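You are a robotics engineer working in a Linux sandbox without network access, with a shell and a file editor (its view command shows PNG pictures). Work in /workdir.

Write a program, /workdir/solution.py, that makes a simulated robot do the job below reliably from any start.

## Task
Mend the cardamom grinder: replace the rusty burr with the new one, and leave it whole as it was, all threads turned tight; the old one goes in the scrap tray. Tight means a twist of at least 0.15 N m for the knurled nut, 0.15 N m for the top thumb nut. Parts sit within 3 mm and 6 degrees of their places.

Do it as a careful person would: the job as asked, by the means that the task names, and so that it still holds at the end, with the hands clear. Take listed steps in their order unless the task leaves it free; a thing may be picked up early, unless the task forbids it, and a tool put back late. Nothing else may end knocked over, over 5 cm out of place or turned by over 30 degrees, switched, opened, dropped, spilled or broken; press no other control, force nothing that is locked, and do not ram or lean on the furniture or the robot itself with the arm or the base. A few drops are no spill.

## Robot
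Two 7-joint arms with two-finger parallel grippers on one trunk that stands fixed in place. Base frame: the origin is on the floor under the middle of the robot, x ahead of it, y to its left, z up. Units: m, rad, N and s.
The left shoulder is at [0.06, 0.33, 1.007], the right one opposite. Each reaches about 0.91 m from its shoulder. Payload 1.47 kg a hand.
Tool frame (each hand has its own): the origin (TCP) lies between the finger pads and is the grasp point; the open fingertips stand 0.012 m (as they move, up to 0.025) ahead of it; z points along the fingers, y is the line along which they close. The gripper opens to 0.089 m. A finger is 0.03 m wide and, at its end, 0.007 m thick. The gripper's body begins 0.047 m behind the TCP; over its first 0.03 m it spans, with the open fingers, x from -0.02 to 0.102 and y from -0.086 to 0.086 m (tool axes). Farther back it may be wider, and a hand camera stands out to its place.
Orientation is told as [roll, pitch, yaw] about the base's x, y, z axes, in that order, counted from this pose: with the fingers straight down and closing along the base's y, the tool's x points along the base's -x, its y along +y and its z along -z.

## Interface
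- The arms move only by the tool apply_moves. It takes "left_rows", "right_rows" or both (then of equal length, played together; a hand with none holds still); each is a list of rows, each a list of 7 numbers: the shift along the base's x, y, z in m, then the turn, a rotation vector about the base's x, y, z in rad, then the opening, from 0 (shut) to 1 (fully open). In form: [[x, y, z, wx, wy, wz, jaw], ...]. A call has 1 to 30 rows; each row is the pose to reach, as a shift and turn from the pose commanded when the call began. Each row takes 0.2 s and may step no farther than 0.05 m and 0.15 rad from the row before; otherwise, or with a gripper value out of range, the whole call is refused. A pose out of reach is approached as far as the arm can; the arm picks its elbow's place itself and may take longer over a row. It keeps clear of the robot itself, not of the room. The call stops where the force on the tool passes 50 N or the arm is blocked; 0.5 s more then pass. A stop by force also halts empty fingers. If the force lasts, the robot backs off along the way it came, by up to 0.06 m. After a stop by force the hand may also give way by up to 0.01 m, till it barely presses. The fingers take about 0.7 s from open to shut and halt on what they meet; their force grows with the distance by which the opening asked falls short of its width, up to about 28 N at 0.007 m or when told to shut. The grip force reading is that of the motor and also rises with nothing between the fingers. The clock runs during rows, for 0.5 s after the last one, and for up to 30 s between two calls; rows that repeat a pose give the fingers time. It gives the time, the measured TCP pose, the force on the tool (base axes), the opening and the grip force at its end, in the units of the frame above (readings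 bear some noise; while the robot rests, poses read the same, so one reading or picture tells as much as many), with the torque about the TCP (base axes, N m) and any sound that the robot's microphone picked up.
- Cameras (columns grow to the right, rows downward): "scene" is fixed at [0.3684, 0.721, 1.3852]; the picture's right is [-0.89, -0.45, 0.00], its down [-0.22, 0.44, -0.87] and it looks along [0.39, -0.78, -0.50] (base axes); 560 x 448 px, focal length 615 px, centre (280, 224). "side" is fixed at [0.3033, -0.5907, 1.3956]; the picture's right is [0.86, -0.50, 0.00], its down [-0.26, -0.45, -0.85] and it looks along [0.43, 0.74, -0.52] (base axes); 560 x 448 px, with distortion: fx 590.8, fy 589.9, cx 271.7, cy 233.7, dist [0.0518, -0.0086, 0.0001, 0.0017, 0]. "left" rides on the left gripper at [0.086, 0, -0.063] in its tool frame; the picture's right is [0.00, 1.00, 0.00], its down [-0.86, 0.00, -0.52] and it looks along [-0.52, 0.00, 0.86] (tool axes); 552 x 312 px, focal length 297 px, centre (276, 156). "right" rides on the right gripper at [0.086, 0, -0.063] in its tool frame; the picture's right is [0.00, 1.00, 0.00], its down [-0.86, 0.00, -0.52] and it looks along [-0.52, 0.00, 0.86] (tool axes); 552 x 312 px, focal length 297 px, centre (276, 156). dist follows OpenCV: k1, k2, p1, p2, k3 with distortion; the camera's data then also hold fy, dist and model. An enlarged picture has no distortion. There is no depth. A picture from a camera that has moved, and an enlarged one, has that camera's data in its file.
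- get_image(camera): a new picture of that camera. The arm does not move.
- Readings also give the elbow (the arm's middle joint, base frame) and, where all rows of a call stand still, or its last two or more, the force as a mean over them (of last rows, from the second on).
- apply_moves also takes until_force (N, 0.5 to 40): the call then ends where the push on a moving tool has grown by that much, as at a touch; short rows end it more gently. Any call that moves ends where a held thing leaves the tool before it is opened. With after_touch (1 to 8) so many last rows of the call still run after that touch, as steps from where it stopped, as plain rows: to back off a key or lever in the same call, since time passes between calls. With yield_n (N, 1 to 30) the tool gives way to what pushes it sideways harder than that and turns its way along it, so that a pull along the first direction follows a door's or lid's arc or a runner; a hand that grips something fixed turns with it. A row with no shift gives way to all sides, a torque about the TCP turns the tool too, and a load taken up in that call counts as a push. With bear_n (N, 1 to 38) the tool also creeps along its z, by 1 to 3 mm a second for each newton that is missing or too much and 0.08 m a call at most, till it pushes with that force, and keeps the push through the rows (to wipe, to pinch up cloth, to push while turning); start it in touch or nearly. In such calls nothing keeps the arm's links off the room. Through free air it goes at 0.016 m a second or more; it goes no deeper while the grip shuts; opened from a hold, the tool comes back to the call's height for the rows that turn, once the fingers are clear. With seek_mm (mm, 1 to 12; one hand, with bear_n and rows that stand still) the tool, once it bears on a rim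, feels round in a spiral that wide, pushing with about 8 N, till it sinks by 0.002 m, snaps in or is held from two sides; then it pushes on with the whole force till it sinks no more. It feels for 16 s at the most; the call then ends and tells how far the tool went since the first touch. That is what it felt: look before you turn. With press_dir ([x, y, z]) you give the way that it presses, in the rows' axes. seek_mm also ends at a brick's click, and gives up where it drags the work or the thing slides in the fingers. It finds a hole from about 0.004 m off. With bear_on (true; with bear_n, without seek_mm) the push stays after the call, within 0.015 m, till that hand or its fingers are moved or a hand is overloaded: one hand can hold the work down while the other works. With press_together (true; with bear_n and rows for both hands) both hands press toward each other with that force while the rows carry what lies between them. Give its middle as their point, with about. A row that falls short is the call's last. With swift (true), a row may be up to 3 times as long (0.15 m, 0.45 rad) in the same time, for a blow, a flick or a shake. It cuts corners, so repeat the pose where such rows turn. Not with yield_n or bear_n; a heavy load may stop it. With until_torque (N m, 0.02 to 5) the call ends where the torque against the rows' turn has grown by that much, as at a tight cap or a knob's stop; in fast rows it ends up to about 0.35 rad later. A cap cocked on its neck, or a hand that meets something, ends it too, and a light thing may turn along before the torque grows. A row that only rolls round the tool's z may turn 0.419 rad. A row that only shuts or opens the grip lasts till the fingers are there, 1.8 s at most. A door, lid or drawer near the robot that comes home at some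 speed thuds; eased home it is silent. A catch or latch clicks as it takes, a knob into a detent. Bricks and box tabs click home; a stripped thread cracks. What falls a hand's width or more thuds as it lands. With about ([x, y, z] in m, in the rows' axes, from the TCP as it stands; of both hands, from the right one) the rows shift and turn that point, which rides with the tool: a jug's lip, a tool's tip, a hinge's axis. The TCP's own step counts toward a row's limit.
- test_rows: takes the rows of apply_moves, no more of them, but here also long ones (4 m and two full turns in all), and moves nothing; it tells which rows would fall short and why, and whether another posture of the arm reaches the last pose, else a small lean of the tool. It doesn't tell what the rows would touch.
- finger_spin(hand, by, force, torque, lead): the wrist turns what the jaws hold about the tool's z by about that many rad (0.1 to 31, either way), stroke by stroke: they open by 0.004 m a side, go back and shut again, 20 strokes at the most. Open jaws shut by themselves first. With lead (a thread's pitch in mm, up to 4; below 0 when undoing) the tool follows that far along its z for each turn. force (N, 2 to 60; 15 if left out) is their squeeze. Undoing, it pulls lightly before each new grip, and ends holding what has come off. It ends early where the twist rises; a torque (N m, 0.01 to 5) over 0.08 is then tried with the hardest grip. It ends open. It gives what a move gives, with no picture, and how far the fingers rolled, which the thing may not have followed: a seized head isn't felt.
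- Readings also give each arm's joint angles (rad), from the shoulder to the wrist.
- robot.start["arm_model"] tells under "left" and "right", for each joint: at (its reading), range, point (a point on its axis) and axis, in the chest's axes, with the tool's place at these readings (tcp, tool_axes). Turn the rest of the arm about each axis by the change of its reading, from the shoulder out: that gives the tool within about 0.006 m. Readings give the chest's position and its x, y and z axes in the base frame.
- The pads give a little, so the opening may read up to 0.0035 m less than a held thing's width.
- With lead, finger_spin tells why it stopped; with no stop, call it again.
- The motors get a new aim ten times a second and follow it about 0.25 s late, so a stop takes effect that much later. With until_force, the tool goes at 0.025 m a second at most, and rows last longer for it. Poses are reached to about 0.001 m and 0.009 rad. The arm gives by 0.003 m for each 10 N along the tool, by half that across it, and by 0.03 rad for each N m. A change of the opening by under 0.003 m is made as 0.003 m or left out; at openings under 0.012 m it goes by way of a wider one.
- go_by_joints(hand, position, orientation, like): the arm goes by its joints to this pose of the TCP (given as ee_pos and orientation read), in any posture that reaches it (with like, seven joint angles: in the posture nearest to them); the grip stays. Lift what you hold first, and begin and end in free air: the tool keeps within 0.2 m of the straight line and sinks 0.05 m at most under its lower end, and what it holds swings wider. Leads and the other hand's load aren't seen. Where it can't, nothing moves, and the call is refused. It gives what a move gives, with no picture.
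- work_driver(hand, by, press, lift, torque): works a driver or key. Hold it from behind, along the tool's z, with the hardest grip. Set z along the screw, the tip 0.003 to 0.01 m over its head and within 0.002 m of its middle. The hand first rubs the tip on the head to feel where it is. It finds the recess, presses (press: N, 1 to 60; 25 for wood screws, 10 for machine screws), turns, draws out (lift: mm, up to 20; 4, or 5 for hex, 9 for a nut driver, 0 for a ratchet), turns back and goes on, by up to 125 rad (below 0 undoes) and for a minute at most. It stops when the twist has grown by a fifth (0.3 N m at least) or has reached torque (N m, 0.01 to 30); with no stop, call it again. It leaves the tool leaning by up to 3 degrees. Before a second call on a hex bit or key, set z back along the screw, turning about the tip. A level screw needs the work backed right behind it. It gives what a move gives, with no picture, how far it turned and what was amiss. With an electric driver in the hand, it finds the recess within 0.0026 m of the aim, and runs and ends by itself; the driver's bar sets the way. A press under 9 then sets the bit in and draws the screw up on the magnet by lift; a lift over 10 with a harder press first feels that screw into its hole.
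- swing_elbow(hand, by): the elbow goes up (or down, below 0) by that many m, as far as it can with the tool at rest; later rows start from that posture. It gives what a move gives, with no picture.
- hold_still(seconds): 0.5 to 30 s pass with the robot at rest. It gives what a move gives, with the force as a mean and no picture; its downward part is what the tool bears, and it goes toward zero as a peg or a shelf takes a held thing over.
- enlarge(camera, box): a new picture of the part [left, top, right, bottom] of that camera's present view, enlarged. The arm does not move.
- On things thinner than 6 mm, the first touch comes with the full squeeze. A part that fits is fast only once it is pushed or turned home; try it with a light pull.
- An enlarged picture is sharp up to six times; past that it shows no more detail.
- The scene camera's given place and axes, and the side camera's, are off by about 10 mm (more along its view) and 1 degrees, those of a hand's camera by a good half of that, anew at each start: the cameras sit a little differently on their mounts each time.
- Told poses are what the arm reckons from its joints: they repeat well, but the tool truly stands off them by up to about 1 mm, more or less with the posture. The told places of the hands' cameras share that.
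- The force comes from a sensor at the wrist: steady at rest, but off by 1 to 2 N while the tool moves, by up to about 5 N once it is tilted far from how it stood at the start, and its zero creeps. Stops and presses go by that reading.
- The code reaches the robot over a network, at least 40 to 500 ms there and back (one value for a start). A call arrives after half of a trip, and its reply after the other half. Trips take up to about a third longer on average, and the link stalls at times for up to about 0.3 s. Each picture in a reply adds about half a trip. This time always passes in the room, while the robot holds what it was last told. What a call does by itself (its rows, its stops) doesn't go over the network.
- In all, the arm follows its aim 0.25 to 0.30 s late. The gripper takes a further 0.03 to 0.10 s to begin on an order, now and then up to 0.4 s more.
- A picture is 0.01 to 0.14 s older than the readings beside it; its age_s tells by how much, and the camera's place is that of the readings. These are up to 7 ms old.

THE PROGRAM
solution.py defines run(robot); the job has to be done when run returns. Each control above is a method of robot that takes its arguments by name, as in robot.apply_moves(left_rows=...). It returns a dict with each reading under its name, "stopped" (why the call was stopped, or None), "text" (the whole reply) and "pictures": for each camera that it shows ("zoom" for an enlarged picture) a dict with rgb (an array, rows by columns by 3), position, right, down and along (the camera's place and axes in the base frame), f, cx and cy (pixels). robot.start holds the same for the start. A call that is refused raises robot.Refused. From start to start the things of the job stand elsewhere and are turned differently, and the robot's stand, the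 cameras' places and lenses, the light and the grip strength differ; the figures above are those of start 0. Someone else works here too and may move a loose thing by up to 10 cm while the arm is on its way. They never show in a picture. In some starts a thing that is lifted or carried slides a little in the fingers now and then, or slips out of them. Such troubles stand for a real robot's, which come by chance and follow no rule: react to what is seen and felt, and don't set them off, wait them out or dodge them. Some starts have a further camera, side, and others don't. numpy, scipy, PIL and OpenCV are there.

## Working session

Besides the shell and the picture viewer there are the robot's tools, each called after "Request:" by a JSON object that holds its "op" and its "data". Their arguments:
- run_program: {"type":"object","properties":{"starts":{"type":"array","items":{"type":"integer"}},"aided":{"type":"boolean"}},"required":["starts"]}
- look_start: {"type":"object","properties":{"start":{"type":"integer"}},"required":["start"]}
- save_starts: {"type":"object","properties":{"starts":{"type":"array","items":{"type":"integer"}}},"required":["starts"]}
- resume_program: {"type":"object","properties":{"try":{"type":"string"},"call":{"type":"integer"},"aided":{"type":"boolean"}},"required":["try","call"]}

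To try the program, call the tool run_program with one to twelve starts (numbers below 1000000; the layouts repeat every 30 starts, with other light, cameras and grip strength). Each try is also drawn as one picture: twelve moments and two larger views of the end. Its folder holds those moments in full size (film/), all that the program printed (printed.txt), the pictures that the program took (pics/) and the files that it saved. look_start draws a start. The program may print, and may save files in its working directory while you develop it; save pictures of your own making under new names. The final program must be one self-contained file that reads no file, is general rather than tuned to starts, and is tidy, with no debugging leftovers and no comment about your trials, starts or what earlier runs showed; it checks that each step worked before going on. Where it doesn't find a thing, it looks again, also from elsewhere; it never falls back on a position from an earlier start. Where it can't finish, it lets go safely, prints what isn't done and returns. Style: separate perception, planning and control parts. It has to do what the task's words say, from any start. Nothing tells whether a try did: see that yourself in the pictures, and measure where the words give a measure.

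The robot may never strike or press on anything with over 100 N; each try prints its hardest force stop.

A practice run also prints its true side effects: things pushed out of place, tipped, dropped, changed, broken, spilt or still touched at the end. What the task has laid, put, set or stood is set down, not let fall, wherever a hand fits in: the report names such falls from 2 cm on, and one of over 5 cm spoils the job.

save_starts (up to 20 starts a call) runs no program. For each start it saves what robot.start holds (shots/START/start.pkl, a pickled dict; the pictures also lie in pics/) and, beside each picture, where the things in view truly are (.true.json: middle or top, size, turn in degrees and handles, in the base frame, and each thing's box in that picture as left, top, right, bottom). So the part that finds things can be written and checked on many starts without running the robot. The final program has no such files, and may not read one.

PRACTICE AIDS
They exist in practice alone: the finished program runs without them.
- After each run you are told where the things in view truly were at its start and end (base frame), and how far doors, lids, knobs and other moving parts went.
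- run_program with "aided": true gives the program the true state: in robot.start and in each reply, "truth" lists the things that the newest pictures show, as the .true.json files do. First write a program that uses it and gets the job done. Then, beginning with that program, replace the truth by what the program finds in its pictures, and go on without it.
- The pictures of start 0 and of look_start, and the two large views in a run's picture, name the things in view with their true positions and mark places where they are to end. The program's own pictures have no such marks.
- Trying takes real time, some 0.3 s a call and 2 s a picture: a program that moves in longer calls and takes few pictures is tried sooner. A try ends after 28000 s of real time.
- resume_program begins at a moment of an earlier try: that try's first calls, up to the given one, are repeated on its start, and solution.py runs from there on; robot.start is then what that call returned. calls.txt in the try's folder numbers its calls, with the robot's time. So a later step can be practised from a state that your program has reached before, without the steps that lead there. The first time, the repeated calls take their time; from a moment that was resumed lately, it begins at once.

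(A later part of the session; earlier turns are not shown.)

View /workdir/runs/040_start137/film.png

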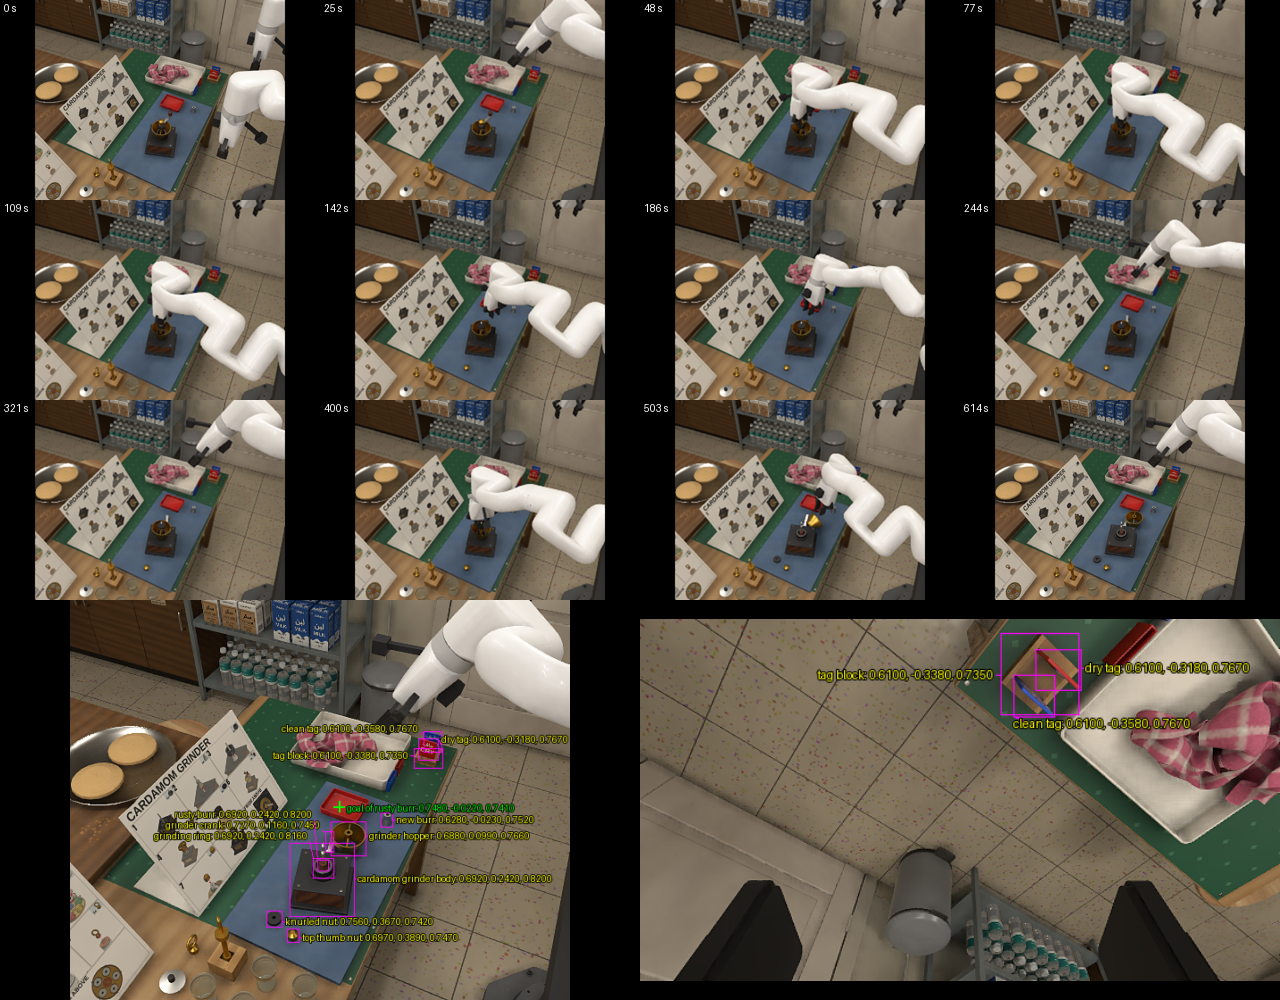

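```bash
cd /workdir && cat src/20_models.py
```

```text
# ======================================================================================
# Models of the things
# ======================================================================================

class Lathe:
    """A solid of revolution about an upright axis.

    Its profile is a closed line of (radius, height) corners. The corners listed as rims show
    as circles; the sides that begin at the corners listed as flanks show in outline.
    """
    CELL = 0.25 * MM

    def __init__(self, profile, rims=(), flanks=(), at=(0, 0)):
        self.profile = np.array(profile, float) * MM
        self.rims, self.flanks = rims, flanks
        self.at = np.array([*at, 0.0]) * MM
        self.centred = not self.at.any()
        radius, top = self.profile.max(0)
        self.low = self.at + [-radius, -radius, self.profile[:, 1].min()]
        self.high = self.at + [radius, radius, top]
        section = np.zeros((int(top / self.CELL) + 3, int(1.5 * radius / self.CELL) + 3), np.uint8)
        cv2.fillPoly(section, [np.round(self.profile / self.CELL).astype(np.int32)], 1)
        self.section = cv2.erode(section, np.ones((5, 5), np.uint8))
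        line = [a + (b - a) * share for a, b in zip(self.profile, np.roll(self.profile, -1, 0))
                for share in span(0, 1, 0.008 / np.linalg.norm(b - a))[:-1]]
        self.surface = np.vstack([self.at + circle(r, int(8 + 600 * r), z) for r, z in line])

    def holds(self, points):
        """Which points within the solid's bounds lie in it."""
        r = np.hypot(points[..., 0] - self.at[0], points[..., 1] - self.at[1])
        row, column = (points[..., 2] / self.CELL).astype(int), (r / self.CELL).astype(int)
        return self.section[row, column] > 0

    def edges(self, eye, every=False):
        """Points on the edges that show, or on every edge, and the edges' directions."""
        radii, heights = self.profile.T
        rims = np.flatnonzero(radii) if every else list(self.rims)
        flanks = np.flatnonzero(np.diff(heights) > 0) if every else self.flanks
        for r, z in self.profile[rims]:
            out = circle(1.0, int(12 + 1800 * r))
            yield self.at + r * out + z * UP, np.cross(UP, out)
        x, y, height = eye - self.at
        for i in flanks:
            (r0, z0), (r1, z1) = self.profile[i:i + 2]
            cosine = (r0 + (r1 - r0) / (z1 - z0) * (height - z0)) / max(np.hypot(x, y), 1e-6)
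            for side in (-1, 1) if abs(cosine) < 1 else ():
                out = level(np.arctan2(y, x) + side * np.arccos(cosine))
                yield straight_edge(self.at + r0 * out + z0 * UP, self.at + r1 * out + z1 * UP)


class Block:
    """A box. The sides of its top that run along the named axes show as edges."""
    centred = False

    def __init__(self, x, y, z, shows=''):
        self.low, self.high = np.array([x, y, z], float).T * MM
        self.shows = shows
        points = lattice(*(span(a, b, 0.01) for a, b in zip(self.low, self.high)))
        self.surface = points[~self.holds(points)]

    def holds(self, points):
        return np.all((points > self.low + 0.4 * MM) & (points < self.high - 0.4 * MM), -1)

    def edges(self, eye, every=False):
        (x0, y0, z0), (x1, y1, z1) = self.low, self.high
        for z in (z0, z1) if every else (z1,):
            sides = {'x': [((x0, y, z), (x1, y, z)) for y in (y0, y1)],
                     'y': [((x, y0, z), (x, y1, z)) for x in (x0, x1)]}
            for axis in self.shows:
                for a, b in sides[axis]:
                    yield straight_edge(np.array(a), np.array(b))


def circle(radius, count, z=0.0):
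    angles = np.linspace(0, 2 * np.pi, count, endpoint=False)
    return np.column_stack([radius * np.cos(angles), radius * np.sin(angles), np.full(count, z)])


def straight_edge(a, b):
    length = np.linalg.norm(b - a)
    count = int(3 + 300 * length)
    shares = (np.arange(count)[:, None] + 0.5) / count
    return a + (b - a) * shares, np.tile((b - a) / length, (count, 1))


def surface_of(solids):
    return np.vstack([solid.surface for solid in solids])


Thing = namedtuple('Thing', 'solids frame')
Handle = namedtuple('Handle', 'x low high width')

# Tints are ranges of red against blue. Steel may mirror the blue mat.
STEEL, WOOD, BRASS, RUST = (-1.0, 0.16), (0.04, 1.0), (0.16, 1.0), (0.16, 1.0)


class Part:
    """A part of the grinder. Its frame lies at its foot, on the axis of its bore.

    seat: the height of its foot when fitted.  leans: the tool's leans that serve at the shaft.
    handles: the cylinders on it that the jaws can close on; the first one serves at the shaft.
    A handle off its axis is a wooden knob.
    face: a circle (radius, height) on its top that shows its tint.
    tumbles: the turns (rotation vectors in degrees) in which it may lie after a fall.
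    period: the turn after which it looks the same, 0 if it is round.
    pitch: its thread's, 0 if it has none.
    drag: how far it turns along as the nut over it runs down, and as that is tightened.
    """

    def __init__(self, name, solids, seat, handles, face, tint,
                 leans=(0.0,), tumbles=(), period=0.0, pitch=0.0, drag=(0.0, 0.0)):
        self.name, self.solids, self.tint, self.leans = name, solids, tint, leans
        self.seat, self.pitch, self.period, self.drag = seat * MM, pitch * MM, period, drag
        self.handles = [Handle(*handle) for handle in np.array(handles) * MM]
        self.grip, self.width = self.handles[0].low, self.handles[0].width
        self.opening, self.middle = self.width + SLACK, UP * self.handles[0].high / 2
        self.spine = self.middle + lattice(span(0, self.handles[-1].x, 0.01), [0], [0])
        self.face = circle(face[0] * MM, 8, face[1] * MM)
        self.surface = surface_of(solids)
        self.height = self.surface[:, 2].max()
        self.radius = np.hypot(*self.surface[:, :2].T).max()
        self.tumbles = [self.lying(turn(spin)) for spin in np.radians(tumbles)]

    def at(self, frame):
        return [Thing(self.solids, frame)]

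    def lying(self, R):
        """Its frame when it lies, turned thus, on the ground over the origin."""
        return Frame((*-(R @ self.middle)[:2], -(self.surface @ R[2]).min()), R)

    def patches(self, frame):
        """Groups of points that show its colours from above, each with its tint."""
        stands = frame.tilt < 0.8
        face = frame.out(self.face) if stands else frame.out(self.middle) + circle(0.003, 4)
        knobs = [np.array([x, 0, (low + high) / 2]) for x, low, high, _ in self.handles if x]
        return [(face, self.tint)] + [(frame.out(knob) + circle(0.004, 8), WOOD) for knob in knobs]

    def bearing(self, frame):
        """The heading that the jaws have to suit; any serves for a round part that stands."""
        if abs(frame.R[2, 2]) < 0.9:
            return float(np.arctan2(frame.R[1, 2], frame.R[0, 2]))
        return frame.yaw if self.period else 0.0


BODY = [
    Block((-68, 68), (-68, 68), (0, 12)),
    Block((-59.7, 59.7), (-59.7, 59.7), (12, 67.2), shows='xy'),
    *(Lathe([(0, 68), (3.5, 68), (3.5, 69.1), (0, 69.1)], rims=[2], at=(x, y))
      for x in (-47.8, 47.8) for y in (-47.8, 47.8)),
    Lathe([(24.8, 68), (30.8, 68), (30.8, 76.6), (24.8, 76.6)], rims=[2, 3]),
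    Lathe([(0, 68), (4.1, 68), (4, 142), (2.75, 143), (3.1, 164), (2, 166), (0, 166)],
          rims=[5], flanks=[1, 3])]
PLATE_HALF, PLATE_TOP, SHAFT_TOP = 0.060, 0.068, 0.166
THREAD_TURNS = 6
TIGHT, FIRM = 0.15, 0.54
SQUARE = np.radians(5)
SLACK = 0.013

BURR = [Lathe([(4.3, 0), (14, 0), (8.6, 21), (9, 31.6), (4.3, 31.6)], rims=[3, 4], flanks=[2])]
RUSTY_BURR, NEW_BURR = (
    Part(name, BURR, seat=68, handles=[(0, 20.3, 31.6, 18), (0, 0, 9, 27.5)], face=(6.6, 31.6),
         tint=tint, leans=(0.66,), tumbles=[(99, 0, 0), (180, 0, 0)])
    for name, tint in (('rusty burr', RUST), ('new burr', STEEL)))
RING = Part(
    'grinding ring',
    [Lathe([(16, 0), (22.7, 0), (22.5, 21), (21.9, 22), (16.2, 22)], rims=[1, 3, 4], flanks=[1])],
    seat=68, handles=[(0, 10.8, 22, 45.5)], face=(19, 22), tint=STEEL, leans=(0.66,),
    tumbles=[(90, 0, 0)])
HOPPER = Part(
    'hopper',
    [Lathe([(24, 0), (27, 0), (27, 12), (42.9, 39), (42.9, 50), (39.8, 50), (39.8, 41), (24, 14)],
           rims=[4, 5]),
     Lathe([(4.5, 38), (9.9, 38), (10, 57.8), (4.5, 57.8)], rims=[2, 3], flanks=[1]),
     Block((-37, 37), (-1.9, 1.9), (38, 45.7), shows='x')],
    seat=76, handles=[(0, 40, 57.8, 20), (0, 47, 57.8, 20), (0, 0, 12, 54)], face=(41.3, 50),
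    tint=BRASS, leans=(0.0, 0.15, 0.3), tumbles=[(69, 0, 0), (88, 0, 0), (180, 0, 0)], period=np.pi)
KNURLED_NUT = Part(
    'knurled nut',
    [Lathe([(4.3, 0), (17.1, 0), (17, 9.8), (4.3, 9.8)], rims=[1, 2, 3], flanks=[1])],
    seat=134, handles=[(0, 1.5, 9.8, 33)], face=(11, 9.8), tint=STEEL, tumbles=[(90, 0, 0)],
    pitch=1.25)
CRANK = Part(
    'crank',
    [Lathe([(3.25, 0), (11, 0), (11, 11.8), (3.25, 11.8)], rims=[2, 3]),
     Block((10, 69), (-5.6, 5.6), (0, 3.3), shows='x'),
     Lathe([(0, 3), (4, 3), (4, 8), (8.8, 13), (8.8, 27), (6, 30), (0, 30)],
           flanks=[3], at=(63, 0))],
    seat=144, handles=[(0, 1.8, 11.8, 22), (0, 4.5, 11.8, 22), (63, 11, 27, 17.6)],
    face=(7, 11.8), tint=STEEL, tumbles=[(90, 1.6, -1.6), (-90, 1.6, 1.6)], period=2 * np.pi,
    drag=(0.08, 0.065))
THUMB_NUT = Part(
    'thumb nut',
    [Lathe([(0, 0), (12.1, 0), (12, 15), (5, 21), (0, 21)], rims=[1, 2, 3], flanks=[1])],
    seat=156, handles=[(0, 1.8, 15, 24)], face=(8.5, 18), tint=BRASS,
    tumbles=[(90, 0, 0), (139.4, 0, 0), (180, 0, 0)], pitch=1.0)
ABOVE_BURR = [RING, HOPPER, KNURLED_NUT, CRANK, THUMB_NUT]

TRAY = [Block((-55, 55), (-45, 45), (0, 4)),
        *(Block((-55, 55), y, (0, 22)) for y in ((-45, -41), (41, 45))),
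        *(Block(x, (-45, 45), (0, 22)) for x in ((-55, -51), (51, 55)))]
TRAY_INSIDE, TRAY_FLOOR = np.array([0.051, 0.041]), 0.004
MAT_THICKNESS = 0.012
SOMETHING = [Lathe([(0, 0), (45, 0), (45, 45), (0, 45)])]

HAND = [Block((-20, 20), (-65, 65), (-77, -46)),
        Block((-38, 38), (-58, 58), (-150, -77)),
        Block((-64, -38), (-25, 25), (-120, -73)),
        Block((66, 106), (-25, 25), (-85, -45)),
        Block((38, 75), (-12, 12), (-125, -73)),
        Block((-45, 45), (-45, 45), (-280, -150)),
        Block((-110, -45), (-80, 80), (-280, -215))]
CAMERA_IN_TOOL = Frame((0.0862, 0.0, -0.0631),
                       [[0.0, -0.856, -0.517], [1.0, 0.0, 0.0], [0.0, -0.517, 0.856]])
SHOULDER = np.array([0.06, 0.33, 1.007])
FULL_OPENING = 0.089
FINGER_HALF = 0.015


def azimuth(point):
    """The heading from the shoulder to the point; the wrist is mid-range at this heading."""
    return float(np.arctan2(point[1] - SHOULDER[1], point[0] - SHOULDER[0]))


def finger_reach(opening):
    """How far the fingertips stand ahead of the TCP; they swing on an arc."""
    return np.sqrt(0.055 ** 2 - (0.0355 - (FULL_OPENING - opening) / 2) ** 2) - 0.030


@lru_cache(maxsize=64)
def finger_solids(opening):
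    """The two fingers in the tool frame."""
    tip, pad = finger_reach(opening) / MM, opening / 2 / MM
    steps = [(15, 8, (tip - 20, tip)), (15, 22, (tip - 45, tip - 20)),
             (18, max(40, 60 - pad), (-50, tip - 45))]
    return [Block((-half, half), sorted((side * pad, side * (pad + thick))), z)
            for half, thick, z in steps for side in (-1, 1)]


def within(frame, half_sizes, points):
    """Which points lie over the rectangle round this frame."""
    return np.all(np.abs(frame.into(points)[..., :2]) < half_sizes, -1)


class Scene:
    """What is known of where the things are.

    stack holds frames within the body's, loose holds frames within the base's. At a surprise the
    ground looked wrong; a decoy looked like a part from afar, but not from close by. On its way
    down to a barred pose the hand met something.
    """

    def __init__(self):
        self.mat = self.mat_halves = self.tray = self.body = None
        self.stack = {part: Frame(UP * part.seat) for part in (RUSTY_BURR, *ABOVE_BURR)}
        self.loose = {}
        self.surprises = []
        self.decoys, self.barred = [], []

    def clear_doubts(self):
        self.decoys, self.barred = [], []

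    def bars(self, pose):
        return any(pose.resembles(other) for other in self.barred)

    def place_of(self, part):
        return self.body * self.stack[part] if part in self.stack else self.loose[part]

    def forget(self, part):
        self.stack.pop(part, None)
        self.loose.pop(part, None)

    def grinder(self, body, without=()):
        """The body, put at this frame, and the parts on its shaft."""
        return [Thing(BODY, body)] + [Thing(part.solids, body * frame)
                                      for part, frame in self.stack.items() if part not in without]

    def strewn(self, without=()):
        """The things that are not on the grinder's shaft."""
        tray = [Thing(TRAY, self.tray)] if self.tray else []
        return tray + [Thing(part.solids, frame)
                       for part, frame in self.loose.items() if part not in without]

    def obstacles(self, without=()):
        """The things, and room for something unknown wherever the ground looked wrong."""
        return self.things(without) + [Thing(SOMETHING, Frame(place)) for place in self.surprises]

    def things(self, without=()):
        return self.grinder(self.body, without) + self.strewn(without)

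    def on_mat(self, points, margin=0.0):
        return within(self.mat, self.mat_halves - margin, points)

    def in_body(self, points):
        sunk = points[:, 2] < self.body.p[2] + PLATE_TOP - 0.005
        return sunk & within(self.body, PLATE_HALF - 0.003, points)

    def in_tray(self, points):
        return within(self.tray, TRAY_INSIDE, points)

    def tray_holds(self, part):
        return part in self.loose and bool(self.in_tray(self.loose[part].out(part.middle)))

    def grounded(self, points):
        """These points, put on whatever level surface lies there."""
        height = np.where(self.on_mat(points), 0.0, -MAT_THICKNESS)
        if self.tray:
            height[self.in_tray(points)] = TRAY_FLOOR
        if self.body:
            height[within(self.body, PLATE_HALF, points)] = PLATE_TOP
        return np.column_stack([points[:, :2], self.mat.p[2] + height])
```

```bash
cd /workdir && cat src/32_finding.py
```

```text
def borne_out(fit, support=0.55, count=20):
    return fit is not None and fit.count >= count and fit.support >= support


def evidence(fit):
    return (fit.support - 0.5) * np.sqrt(fit.count) if fit and fit.count else -np.inf


MAT_COLOUR = np.array([74.0, 95.0, 121.0])


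def white_balance(rgb):
    """The gains that give the mat, the large bluish thing in a picture, its own colour."""
    bluish = rgb[rgb[..., 2] > np.maximum(1.05 * rgb[..., :2].max(-1), 30)]
    return MAT_COLOUR / np.median(bluish, 0) if bluish.size > 0.08 * rgb.size else None


def warmth(rgb):
    """Red against blue: above zero for brass and rust, about zero for steel, below for the mat."""
    return (rgb[..., 0] - rgb[..., 2]) / (rgb[..., 0] + rgb[..., 2] + 10)


def is_blue(rgb):
    return (warmth(rgb) < -0.12) & (rgb[..., 2] > 1.08 * rgb[..., 1])


def is_red(rgb):
    red, green, blue = np.moveaxis(rgb, -1, 0)
    return (red > 1.4 * np.maximum(green, blue) + 8) & (green < 1.2 * blue + 0.1 * red)


def colour_suits(view, faces, tint):
    """For each row of points, whether enough of them have this tint."""
    pixels = view.project(faces)
    rgb = sample(view.rgb, pixels)
    right = (warmth(rgb) > tint[0]) & (warmth(rgb) < tint[1])
    green = rgb[..., 1] > 1.15 * np.maximum(rgb[..., 0], rgb[..., 2]) + 5
    return (right & ~green & view.shows(pixels)).mean(-1) >= 0.35


def patch(view, colour, z):
    """The rectangle round the largest patch of a colour: its frame and half sizes, long first."""
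    mask = cv2.morphologyEx(colour(view.rgb).astype(np.uint8), cv2.MORPH_OPEN, np.ones((5, 5)))
    outlines = cv2.findContours(mask, cv2.RETR_EXTERNAL, cv2.CHAIN_APPROX_SIMPLE)[0]
    if not outlines:
        return None, np.zeros(2)
    outline = view.on_plane(max(outlines, key=cv2.contourArea)[:, 0], z)
    centre, sizes, degrees = cv2.minAreaRect(outline[:, :2].astype(np.float32))
    yaw = np.radians(degrees + 90 * (sizes[1] > sizes[0]))
    return Frame.upright((*centre, z), yaw), np.sort(sizes)[::-1] / 2


def find_mat(view, z):
    frame, halves = patch(view, is_blue, z)
    return (frame, halves) if halves.min() > 0.1 else None


def find_tray(view, z):
    rim = TRAY[1].high[2]
    frame, halves = patch(view, is_red, z + rim)
    return frame.moved(-UP * rim) if np.abs(halves - TRAY[0].high[:2]).max() < 0.008 else None


def best_yaw(view, things, frame, limit=np.pi):
    """The frame, turned about the upright to where the things' off-axis edges fit best."""
    edges = [(thing.frame.out(points) - frame.p, tangents @ thing.frame.R.T)
             for thing in things for solid in thing.solids if not solid.centred
             for points, tangents in solid.edges(thing.frame.into(view.camera.p))]
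    if not edges:
        return frame
    arms, tangents = (np.vstack(column) for column in zip(*edges))

    def score(angle):
        back = turn(UP * angle).T
        return edge_scores(view, arms @ back + frame.p, tangents @ back, np.zeros((1, 3)))[0]

    return frame.moved(spin=UP * max(span(-limit, limit, 0.02), key=score))


def track(view, build, frame, radius, spread, others=(), rises=(0.0,), yaw_limit=0.0):
    """Find things within a radius of where they are expected, at one of the given rises."""
    points, tangents = visible_edges(view, build(frame), others)
    few = slice(None, None, 1 + len(points) // 200)
    across = span(-radius, radius, 2 * view.pixel_size(frame.p + UP * 0.02))
    shifts = lattice(across, across, rises)
    frame = frame.moved(shifts[edge_scores(view, points[few], tangents[few], shifts).argmax()])
    if yaw_limit:
        frame = best_yaw(view, build(frame), frame, yaw_limit)
    return refine(view, build, frame, spread, others)


STANDING = np.array([0.002, 0.002, 0.0004, 0.002, 0.002, 0.03])
LYING = np.array([0.002, 0.002, 0.0006, 0.02, 0.02, 0.12])
LOOSELY = np.array([0.002, 0.002, 0.002, 0.04, 0.04, 0.03])
HELD = np.array([0.0002, 0.0002, 0.002, 0.01, 0.01, 0.03])
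CLAMPED = np.array([0.0002, 0.0002, 0.0003, 0.003, 0.003, 0.05])


def sweep(view, build, rests, places, count):
    """The most promising frames: one of the rests (frames at the origin) at one of the places."""
    cells = np.unique(np.floor(places[:, :2] / 0.16), axis=0, return_inverse=True)[1].ravel()
    best, choice = np.full(len(places), -1.0), np.zeros(len(places), int)
    for cell in np.unique(cells):
        members = np.flatnonzero(cells == cell)
        middle = places[members].mean(0)
        for index, rest in enumerate(rests):
            points, tangents = visible_edges(view, build(rest.moved(middle)))
            few = slice(None, None, 1 + len(points) // 120)
            scores = edge_scores(view, points[few], tangents[few], places[members] - middle)
            choice[members[scores > best[members]]] = index
            best[members] = np.maximum(best[members], scores)
    for _ in range(min(count, len(places))):
        top = best.argmax()
        yield rests[choice[top]].moved(places[top])
        best[np.linalg.norm(places - places[top], axis=1) < 0.008] = -1


def places_in_view(view, scene, centre, radius):
    """A fine grid of places on the level surfaces round a centre, as far as the view shows."""
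    across = span(-radius, radius, 2 * view.pixel_size(centre))
    places = scene.grounded(centre + lattice(across, across, [0.0]))
    return places[scene.on_mat(places, -0.15) & view.shows(view.project(places))]


def find_grinder(view, scene):
    """Search the whole mat for the grinder."""
    places = places_in_view(view, scene, scene.mat.p, scene.mat_halves[0])
    places = places[scene.on_mat(places, 0.02)] * [1, 1, 0] + UP * scene.mat.p[2]
    fits = []
    for frame in sweep(view, scene.grinder, [Frame()], places, 5):
        frame = best_yaw(view, scene.grinder(frame), frame)
        fits.append(track(view, scene.grinder, frame, 0.006, STANDING * [1, 1, 20, 1, 1, 1],
                          rises=span(-0.04, 0.04, 0.01), yaw_limit=0.1))
    return max(fits, key=lambda fit: fit.support, default=None)


def track_grinder(view, scene, covers=()):
    """Fit the grinder near its last place, without the edges that the covers may hide."""
    start = Frame.upright((*scene.body.p[:2], scene.mat.p[2]), scene.body.yaw)
    return track(view, scene.grinder, start, 0.008, STANDING, [*scene.strewn(), *covers])


def track_on_shaft(view, scene, part, expected):
    """Fit a part on the shaft: near where it is expected, or else at any height and turn."""
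    play = 0.002 if part is RING else 0.0002
    spread = np.array([play, play, *LOOSELY[2:]])

    def between(lowest, highest, yaw_limit):
        frame = Frame.upright(scene.body.p + UP * lowest, scene.body.yaw + expected.yaw)
        return track(view, part.at, frame, 0.75 * play, spread, scene.things(without=[part]),
                     span(0, highest - lowest, 0.0005), yaw_limit)

    near = between(expected.p[2] - 0.002, expected.p[2] + 0.002, 0.4)
    if borne_out(near, 0.75) and not part.period:
        return near
    return max(near, between(part.seat - 0.002, SHAFT_TOP, part.period / 2), key=evidence)


def track_clamped(view, scene, part):
    """Fit a part that its nut keeps level on its seat, so that it can only have turned."""
    frame = scene.body * Frame.upright(UP * part.seat, scene.stack[part].yaw)
    return max((track(view, part.at, frame, 0.0, CLAMPED, scene.things([part]), yaw_limit=limit)
                for limit in (0.4, part.period / 2)), key=evidence)


def in_colour(view, part, fit):
    """The fit, without its support if what shows of the part hasn't its colours."""
    for points, tint in part.patches(fit.frame):
        shown = view.shows(view.project(points)) & ~hidden(points, view.camera.p, view.in_the_way)
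        if shown.sum() > 2 and not colour_suits(view, points[None, shown], tint)[0]:
            return fit._replace(support=0.0)
    return fit


def track_loose(view, scene, part, radius):
    """Fit a part near the place where it was last known to lie."""
    frame = scene.loose[part]
    return in_colour(view, part, track(view, part.at, frame, radius, LYING, scene.things([part]),
                                       yaw_limit=0.3 * (frame.tilt < 0.3)))


def track_held(view, load):
    """Fit a held part, which may have slid and tipped between the pads. They hide its flanks."""
    fingers = [Thing(finger_solids(load.width - 0.004), view.tool)]
    rises = span(-0.012, 0.002, MM / 2)
    fits = [track(view, load.part.at, view.tool * load.in_hand, 0.0, HELD, fingers, rises)]
    pads = Frame(UP * (finger_reach(load.width) - 0.005))
    for tip in () if borne_out(fits[0], 0.7) else (0.0, 0.15, -0.15, 0.3, -0.3, 0.5, -0.5):
        frame = view.tool * pads.moved(spin=(0, tip, 0)) * pads.inverse() * load.in_hand
        fits.append(track(view, load.part.at, frame, 0.005, LOOSELY, fingers, rises[::2]))
    return max(fits, key=evidence)


def free_places(view, scene, part, centre, radius):
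    """The places round a centre where the view might show a loose part."""
    places = places_in_view(view, scene, centre, radius)
    middles = places + UP * min(part.height, part.width) / 2
    columns, rows = np.clip(view.project(middles), 0, view.size - 1).astype(int).T
    fresh = view.changed[rows, columns] > 0
    taken = [point for other, frame in scene.loose.items() if other is not part
             for point in frame.out(other.spine)]
    for place in taken + scene.decoys:
        fresh &= np.linalg.norm((places - place)[:, :2], axis=1) > 0.012
    return places[fresh]


def rough_fits(view, part, lie, places, others):
    """Frames in which a part that lies thus at one of the places may show in the view."""
    face = part.patches(lie)[0][0]
    unlike_mat = np.maximum(part.tint, -0.16)
    suit = [colour_suits(view, batch[:, None] + face, unlike_mat)
            for batch in np.array_split(places, 1 + len(places) // 20000)]
    places = places[np.concatenate(suit)]
    places = places[~hidden(places + face.mean(0), view.camera.p, [*others, *view.in_the_way])]
    yaws = [azimuth(places.mean(0))] if len(places) else []
    if abs(lie.R[2, 2]) < 0.9:
        yaws = span(-np.pi, np.pi, min(0.22, 0.005 / part.radius))[1:]
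    rests = [Frame.upright(np.zeros(3), yaw) * lie for yaw in yaws]
    return [frame if lie.tilt else best_yaw(view, part.at(frame), frame)
            for frame in sweep(view, part.at, rests, places, 8)]


def find_loose(view, scene, part, centre, radius):
    """Search round a centre for a part that stands there, or else for one that has tumbled."""
    others = scene.things(without=[part])
    places = free_places(view, scene, part, centre, radius)

    def refined(frames):
        fits = [refine(view, part.at, frame, LYING if frame.tilt > 0.3 else STANDING, others)
                for frame in frames]
        return [in_colour(view, part, fit) for fit in fits
                if not scene.in_body(fit.frame.out(part.surface)).any()]

    fits = []
    for lie in (Frame(), *part.tumbles):
        if len(places) and not any(borne_out(fit, 0.9, 50) for fit in fits):
            fits += refined(rough_fits(view, part, lie, places, others))
    for fit in sorted(fits, key=evidence)[-2:]:
        if fit.frame.tilt > 0.3:
            fits += refined(fit.frame.moved(shift, UP * angle)
                            for shift in circle(0.0015, 4) for angle in (-0.04, 0.04))
    return max(fits, key=evidence, default=None)


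def ground_flaws(view, colour, points, things):
    """How many of those points of the ground that are in plain sight haven't this colour."""
    pixels = view.project(points)
    near = [hidden(points + shift, view.camera.p, [*things, *view.in_the_way])
            for shift in circle(0.006, 6)]
    seen = view.shows(pixels) & ~np.any(near, 0)
    return np.count_nonzero(~colour(sample(view.rgb, pixels[None])[0][seen]))


def calibrate(sightings, build):
    """The camera's mount and the grinder's frame, from views of it and its fit in each."""
    matches = []
    for view, frame in sightings:
        points, tangents = visible_edges(view, build(frame))
        normals, offsets, found = nearest_edges(view, points, tangents, 2.0)
        pixels = view.project(points) + offsets[:, None] * normals
        matches.append((view, frame.into(points[found]), pixels[found], normals[found]))
    first = Frame.upright(sightings[0][1].p, sightings[0][1].yaw)

    def unpack(values):
        return Frame(values[:3], turn(values[3:6])), first.moved(values[6:9], UP * values[9])

    def misses(values):
        mount, body = unpack(values)
        across = []
        for view, points, pixels, normals in matches:
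            view.camera = view.told * mount
            across.append(((view.project(body.out(points)) - pixels) * normals).sum(1))
        return np.concatenate(across)

    rough = least_squares(misses, np.zeros(10), x_scale=MM)
    fine = least_squares(misses, rough.x, x_scale=MM, loss='soft_l1', f_scale=0.7)
    return (*unpack(fine.x), float(np.median(np.abs(fine.fun))))


class Camera:
    """The left hand's camera."""
    OVERVIEW = [[(left, top, left + 207, top + 117) for left in (69, 276)] for top in (0, 117)]

    def __init__(self, robot):
        self.robot = robot
        self.mount, self.gains = Frame(), None
        self.whole = View(robot.start['pictures']['left'], self.mount)

    def enlarged(self, box):
        return self.robot.enlarge(camera='left', box=[int(v) for v in box])['pictures']['zoom']

    def close_up(self, tool, point, radius):
        """A view that shows at least this radius round the point, if the camera can."""
        lens = self.whole
        lens.camera = tool * CAMERA_IN_TOOL * self.mount
        half_height = np.clip(radius / lens.pixel_size(point), 30, lens.size[1] / 2)
        half = np.floor(lens.size * half_height / lens.size[1])
        middle = np.clip(np.round(lens.project(point)), half, lens.size - half)
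        return View(self.enlarged([*(middle - half), *(middle + half)]), self.mount, self.gains)

    def overview(self):
        """A sharp view of what lies beyond the fingers, put together from four enlargements."""
        tiles = [[self.enlarged(box) for box in row] for row in self.OVERVIEW]
        rgb = np.vstack([np.hstack([tile['rgb'] for tile in row]) for row in tiles])
        if self.gains is None:
            self.gains = white_balance(rgb)
        gains = 1.0 if self.gains is None else self.gains
        return View({**tiles[0][0], 'rgb': rgb}, self.mount, gains)
```

```bash
cd /workdir && cat dev/ed.py && cat src/10_geometry.py && cat dev/dims.py | head -60 && cat dev/show.py
```

```text
import re
def sub(p,a,b,n=1):
    p='/workdir/'+p; s=open(p).read()
    assert s.count(a)>=1,('NOT FOUND',p,a[:60])
    assert n==0 or s.count(a)==n,('COUNT',s.count(a),p,a[:60])
    open(p,'w').write(s.replace(a,b))
def redef(p,name,new,indent=''):
    "replace the def/class `name` (at this indent) by new text"
    p='/workdir/'+p; L=open(p).read().split('\n')
    i=[k for k,l in enumerate(L) if re.match(indent+r'(def|class) '+name+r'\b',l)]; assert len(i)==1,(name,i); i=i[0]
    j=i+1
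    while j<len(L) and (not L[j].strip() or len(L[j])-len(L[j].lstrip())>len(indent)): j+=1
    while not L[j-1].strip(): j-=1
    if not new.strip():
        while j<len(L) and not L[j].strip(): j+=1
    L[i:j]=new.strip('\n').split('\n') if new.strip() else []; open(p,'w').write('\n'.join(L))
def meth(p,name,new): redef(p,name,new,'    ')
G,M,E,F,P,C,J=['src/%s.py'%n for n in ('10_geometry','20_models','30_edges','32_finding','40_planning','50_control','60_job')]
"""Mend the cardamom grinder: take it apart, scrap the rusty burr, build it up round the new one.

The left arm does the work and its hand camera does the seeing. The file has five parts:
geometry and the models of the things, perception, planning, control, and the job itself.
Units are m, rad, N and s, except in the tables of shapes, which are in mm.
"""
from collections import namedtuple
from copy import copy
from functools import lru_cache
from itertools import product

import cv2
import numpy as np
from scipy.optimize import least_squares
from scipy.spatial.transform import Rotation

# ======================================================================================
# Geometry
# ======================================================================================

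MM = 0.001
UP = np.array([0.0, 0.0, 1.0])


def wrap(angle):
    return (angle + np.pi) % (2 * np.pi) - np.pi


def level(angle):
    """The level unit vector with this heading."""
    return np.array([np.cos(angle), np.sin(angle), 0.0])


def turn(vector):
    """The rotation matrix of a rotation vector."""
    return Rotation.from_rotvec(vector).as_matrix()


def span(low, high, step):
    """Evenly spaced values from low to high, at most a step apart."""
    return np.linspace(low, high, int(np.ceil((high - low) / step - 1e-9)) + 1)


def lattice(x, y, z):
    return np.stack(np.meshgrid(x, y, z, indexing='ij'), -1).reshape(-1, 3)


def apart(a, b):
    """The level distance between two points."""
    return float(np.hypot(a[0] - b[0], a[1] - b[1]))


class Frame:
    """A place and orientation. Frames chain with *, the outer one first."""

    def __init__(self, p=(0.0, 0.0, 0.0), R=np.eye(3)):
        self.p, self.R = np.array(p, float), np.array(R, float)

    @classmethod
    def upright(cls, p, yaw=0.0):
        return cls(p, turn(UP * yaw))

    def __mul__(self, inner):
        return Frame(self.out(inner.p), self.R @ inner.R)

    def inverse(self):
        return Frame(-self.p @ self.R, self.R.T)

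    def out(self, points):
        return points @ self.R.T + self.p

    def into(self, points):
        return (points - self.p) @ self.R

    def moved(self, shift=(0.0, 0.0, 0.0), spin=(0.0, 0.0, 0.0)):
        """This frame shifted, and turned about its own origin, both in outer axes."""
        return Frame(self.p + shift, turn(spin) @ self.R)

    @property
    def yaw(self):
        return float(np.arctan2(self.R[1, 0], self.R[0, 0]))

    @property
    def tilt(self):
        return float(np.arccos(np.clip(self.R[2, 2], -1, 1)))


class Pose(namedtuple('Pose', 'p heading lean')):
    """A pose of the tool whose jaws close along a level line.

    The camera stands out towards the heading; with a lean the fingers point that way too.
    """

    @property
    def frame(self):
        ahead = level(self.heading)
        x = np.cos(self.lean) * ahead + np.sin(self.lean) * UP
        z = np.sin(self.lean) * ahead - np.cos(self.lean) * UP
        return Frame(self.p, np.column_stack([x, np.cross(z, x), z]))

    def shifted(self, shift):
        return self._replace(p=self.p + shift)

    def at_height(self, z):
        return self.shifted(UP * (z - self.p[2]))

    def resembles(self, other):
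        """Whether the hand comes down to both poses in much the same way."""
        turned = np.hypot(wrap(self.heading - other.heading), 2 * (self.lean - other.lean))
        return apart(self.p, other.p) < 0.04 and turned < 0.7

    def towards(self, other, share):
        return Pose(*(a + (b - a) * share for a, b in zip(self, other)))


from eng import *; loadsrc(globals(),'40')
from recs import load; from mont import mont; import pickle,sys
np.set_printoptions(suppress=True,precision=2,linewidth=170)
PARTS={'top thumb nut':THUMB_NUT,'grinder crank':CRANK,'knurled nut':KNURLED_NUT,'grinder hopper':HOPPER,'grinding ring':RING,'rusty burr':RUSTY_BURR,'new burr':NEW_BURR}
BYNAME={p.name:p for p in PARTS.values()}
def tframe(T,n):
    t=T[n]; c=np.array(t['centre'],float); y=np.radians(t['yaw'])
    if n=='cardamom grinder body': c[2]=0.737; return Frame.upright(c,y)
    R=turn(UP*y)
    if n=='grinder crank':
        R=R@turn([0,np.radians(t['tilt']),0]); return Frame(c-R@[0.0305,0,0.015],R)
    return Frame(c-UP*PARTS[n].height/2,R)
def mosaic(R,i):
    t=[R[i+k]['pic'] for k in range(4)]
    return {**t[0],'rgb':np.vstack([np.hstack([t[0]['rgb'],t[1]['rgb']]),np.hstack([t[2]['rgb'],t[3]['rgb']])])}
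def scene_of(r):
    sc=Scene(); F=lambda x:x and Frame(*x)
    sc.body,sc.mat,sc.tray,sc.mat_halves=F(r['body']),F(r['mat']),F(r['tray']),r['halves']
    sc.stack={BYNAME[n]:F(f) for n,f in r['stack'].items()}; sc.loose={BYNAME[n]:F(f) for n,f in r['loose'].items()}
    return sc
def view_of(R,i,whole=False):
    r=R[i]; v=View(mosaic(R,i) if whole else r['pic'],Frame(*r['mount']),white_balance(mosaic(R,0)['rgb']))
    v.in_the_way=[Thing(finger_solids(r['w']),v.tool)]
    return v
def overlay(view,things,others=(),k=2,tag=''):
    im=cv2.resize(((np.clip(view.rgb/255,0,1)**.7)*255).astype(np.uint8)[:,:,::-1],None,fx=k,fy=k,interpolation=cv2.INTER_CUBIC)
    if things:
        P,Tn=visible_edges(view,things,others); n,o,f=nearest_edges(view,P,Tn,2.)
        for u,ok in zip(view.project(P),f&(abs(o)<1.3)): cv2.circle(im,tuple(int(x) for x in np.clip((u+.5)*k*8-4,-1e5,1e5)),10,(0,255,0) if ok else (0,0,255),-1,cv2.LINE_AA,3)
    cv2.putText(im,tag,(3,22),0,.8,(0,255,255),2); return im
"show.py out cols h RUN:i[o] ... : recorded pictures (o = overview mosaic from i)"
from dims import *
ims=[]; RS={}
for a in sys.argv[4:]:
    run,i=a.split(':'); R=RS.get(run) or RS.setdefault(run,load(run)); whole=i.endswith('o'); i=int(i.rstrip('o'))
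    v=view_of(R,i,whole); ims.append(overlay(v,None,k=1,tag=a[-10:]))
mont(ims,sys.argv[1],int(sys.argv[2]),int(sys.argv[3]))
```

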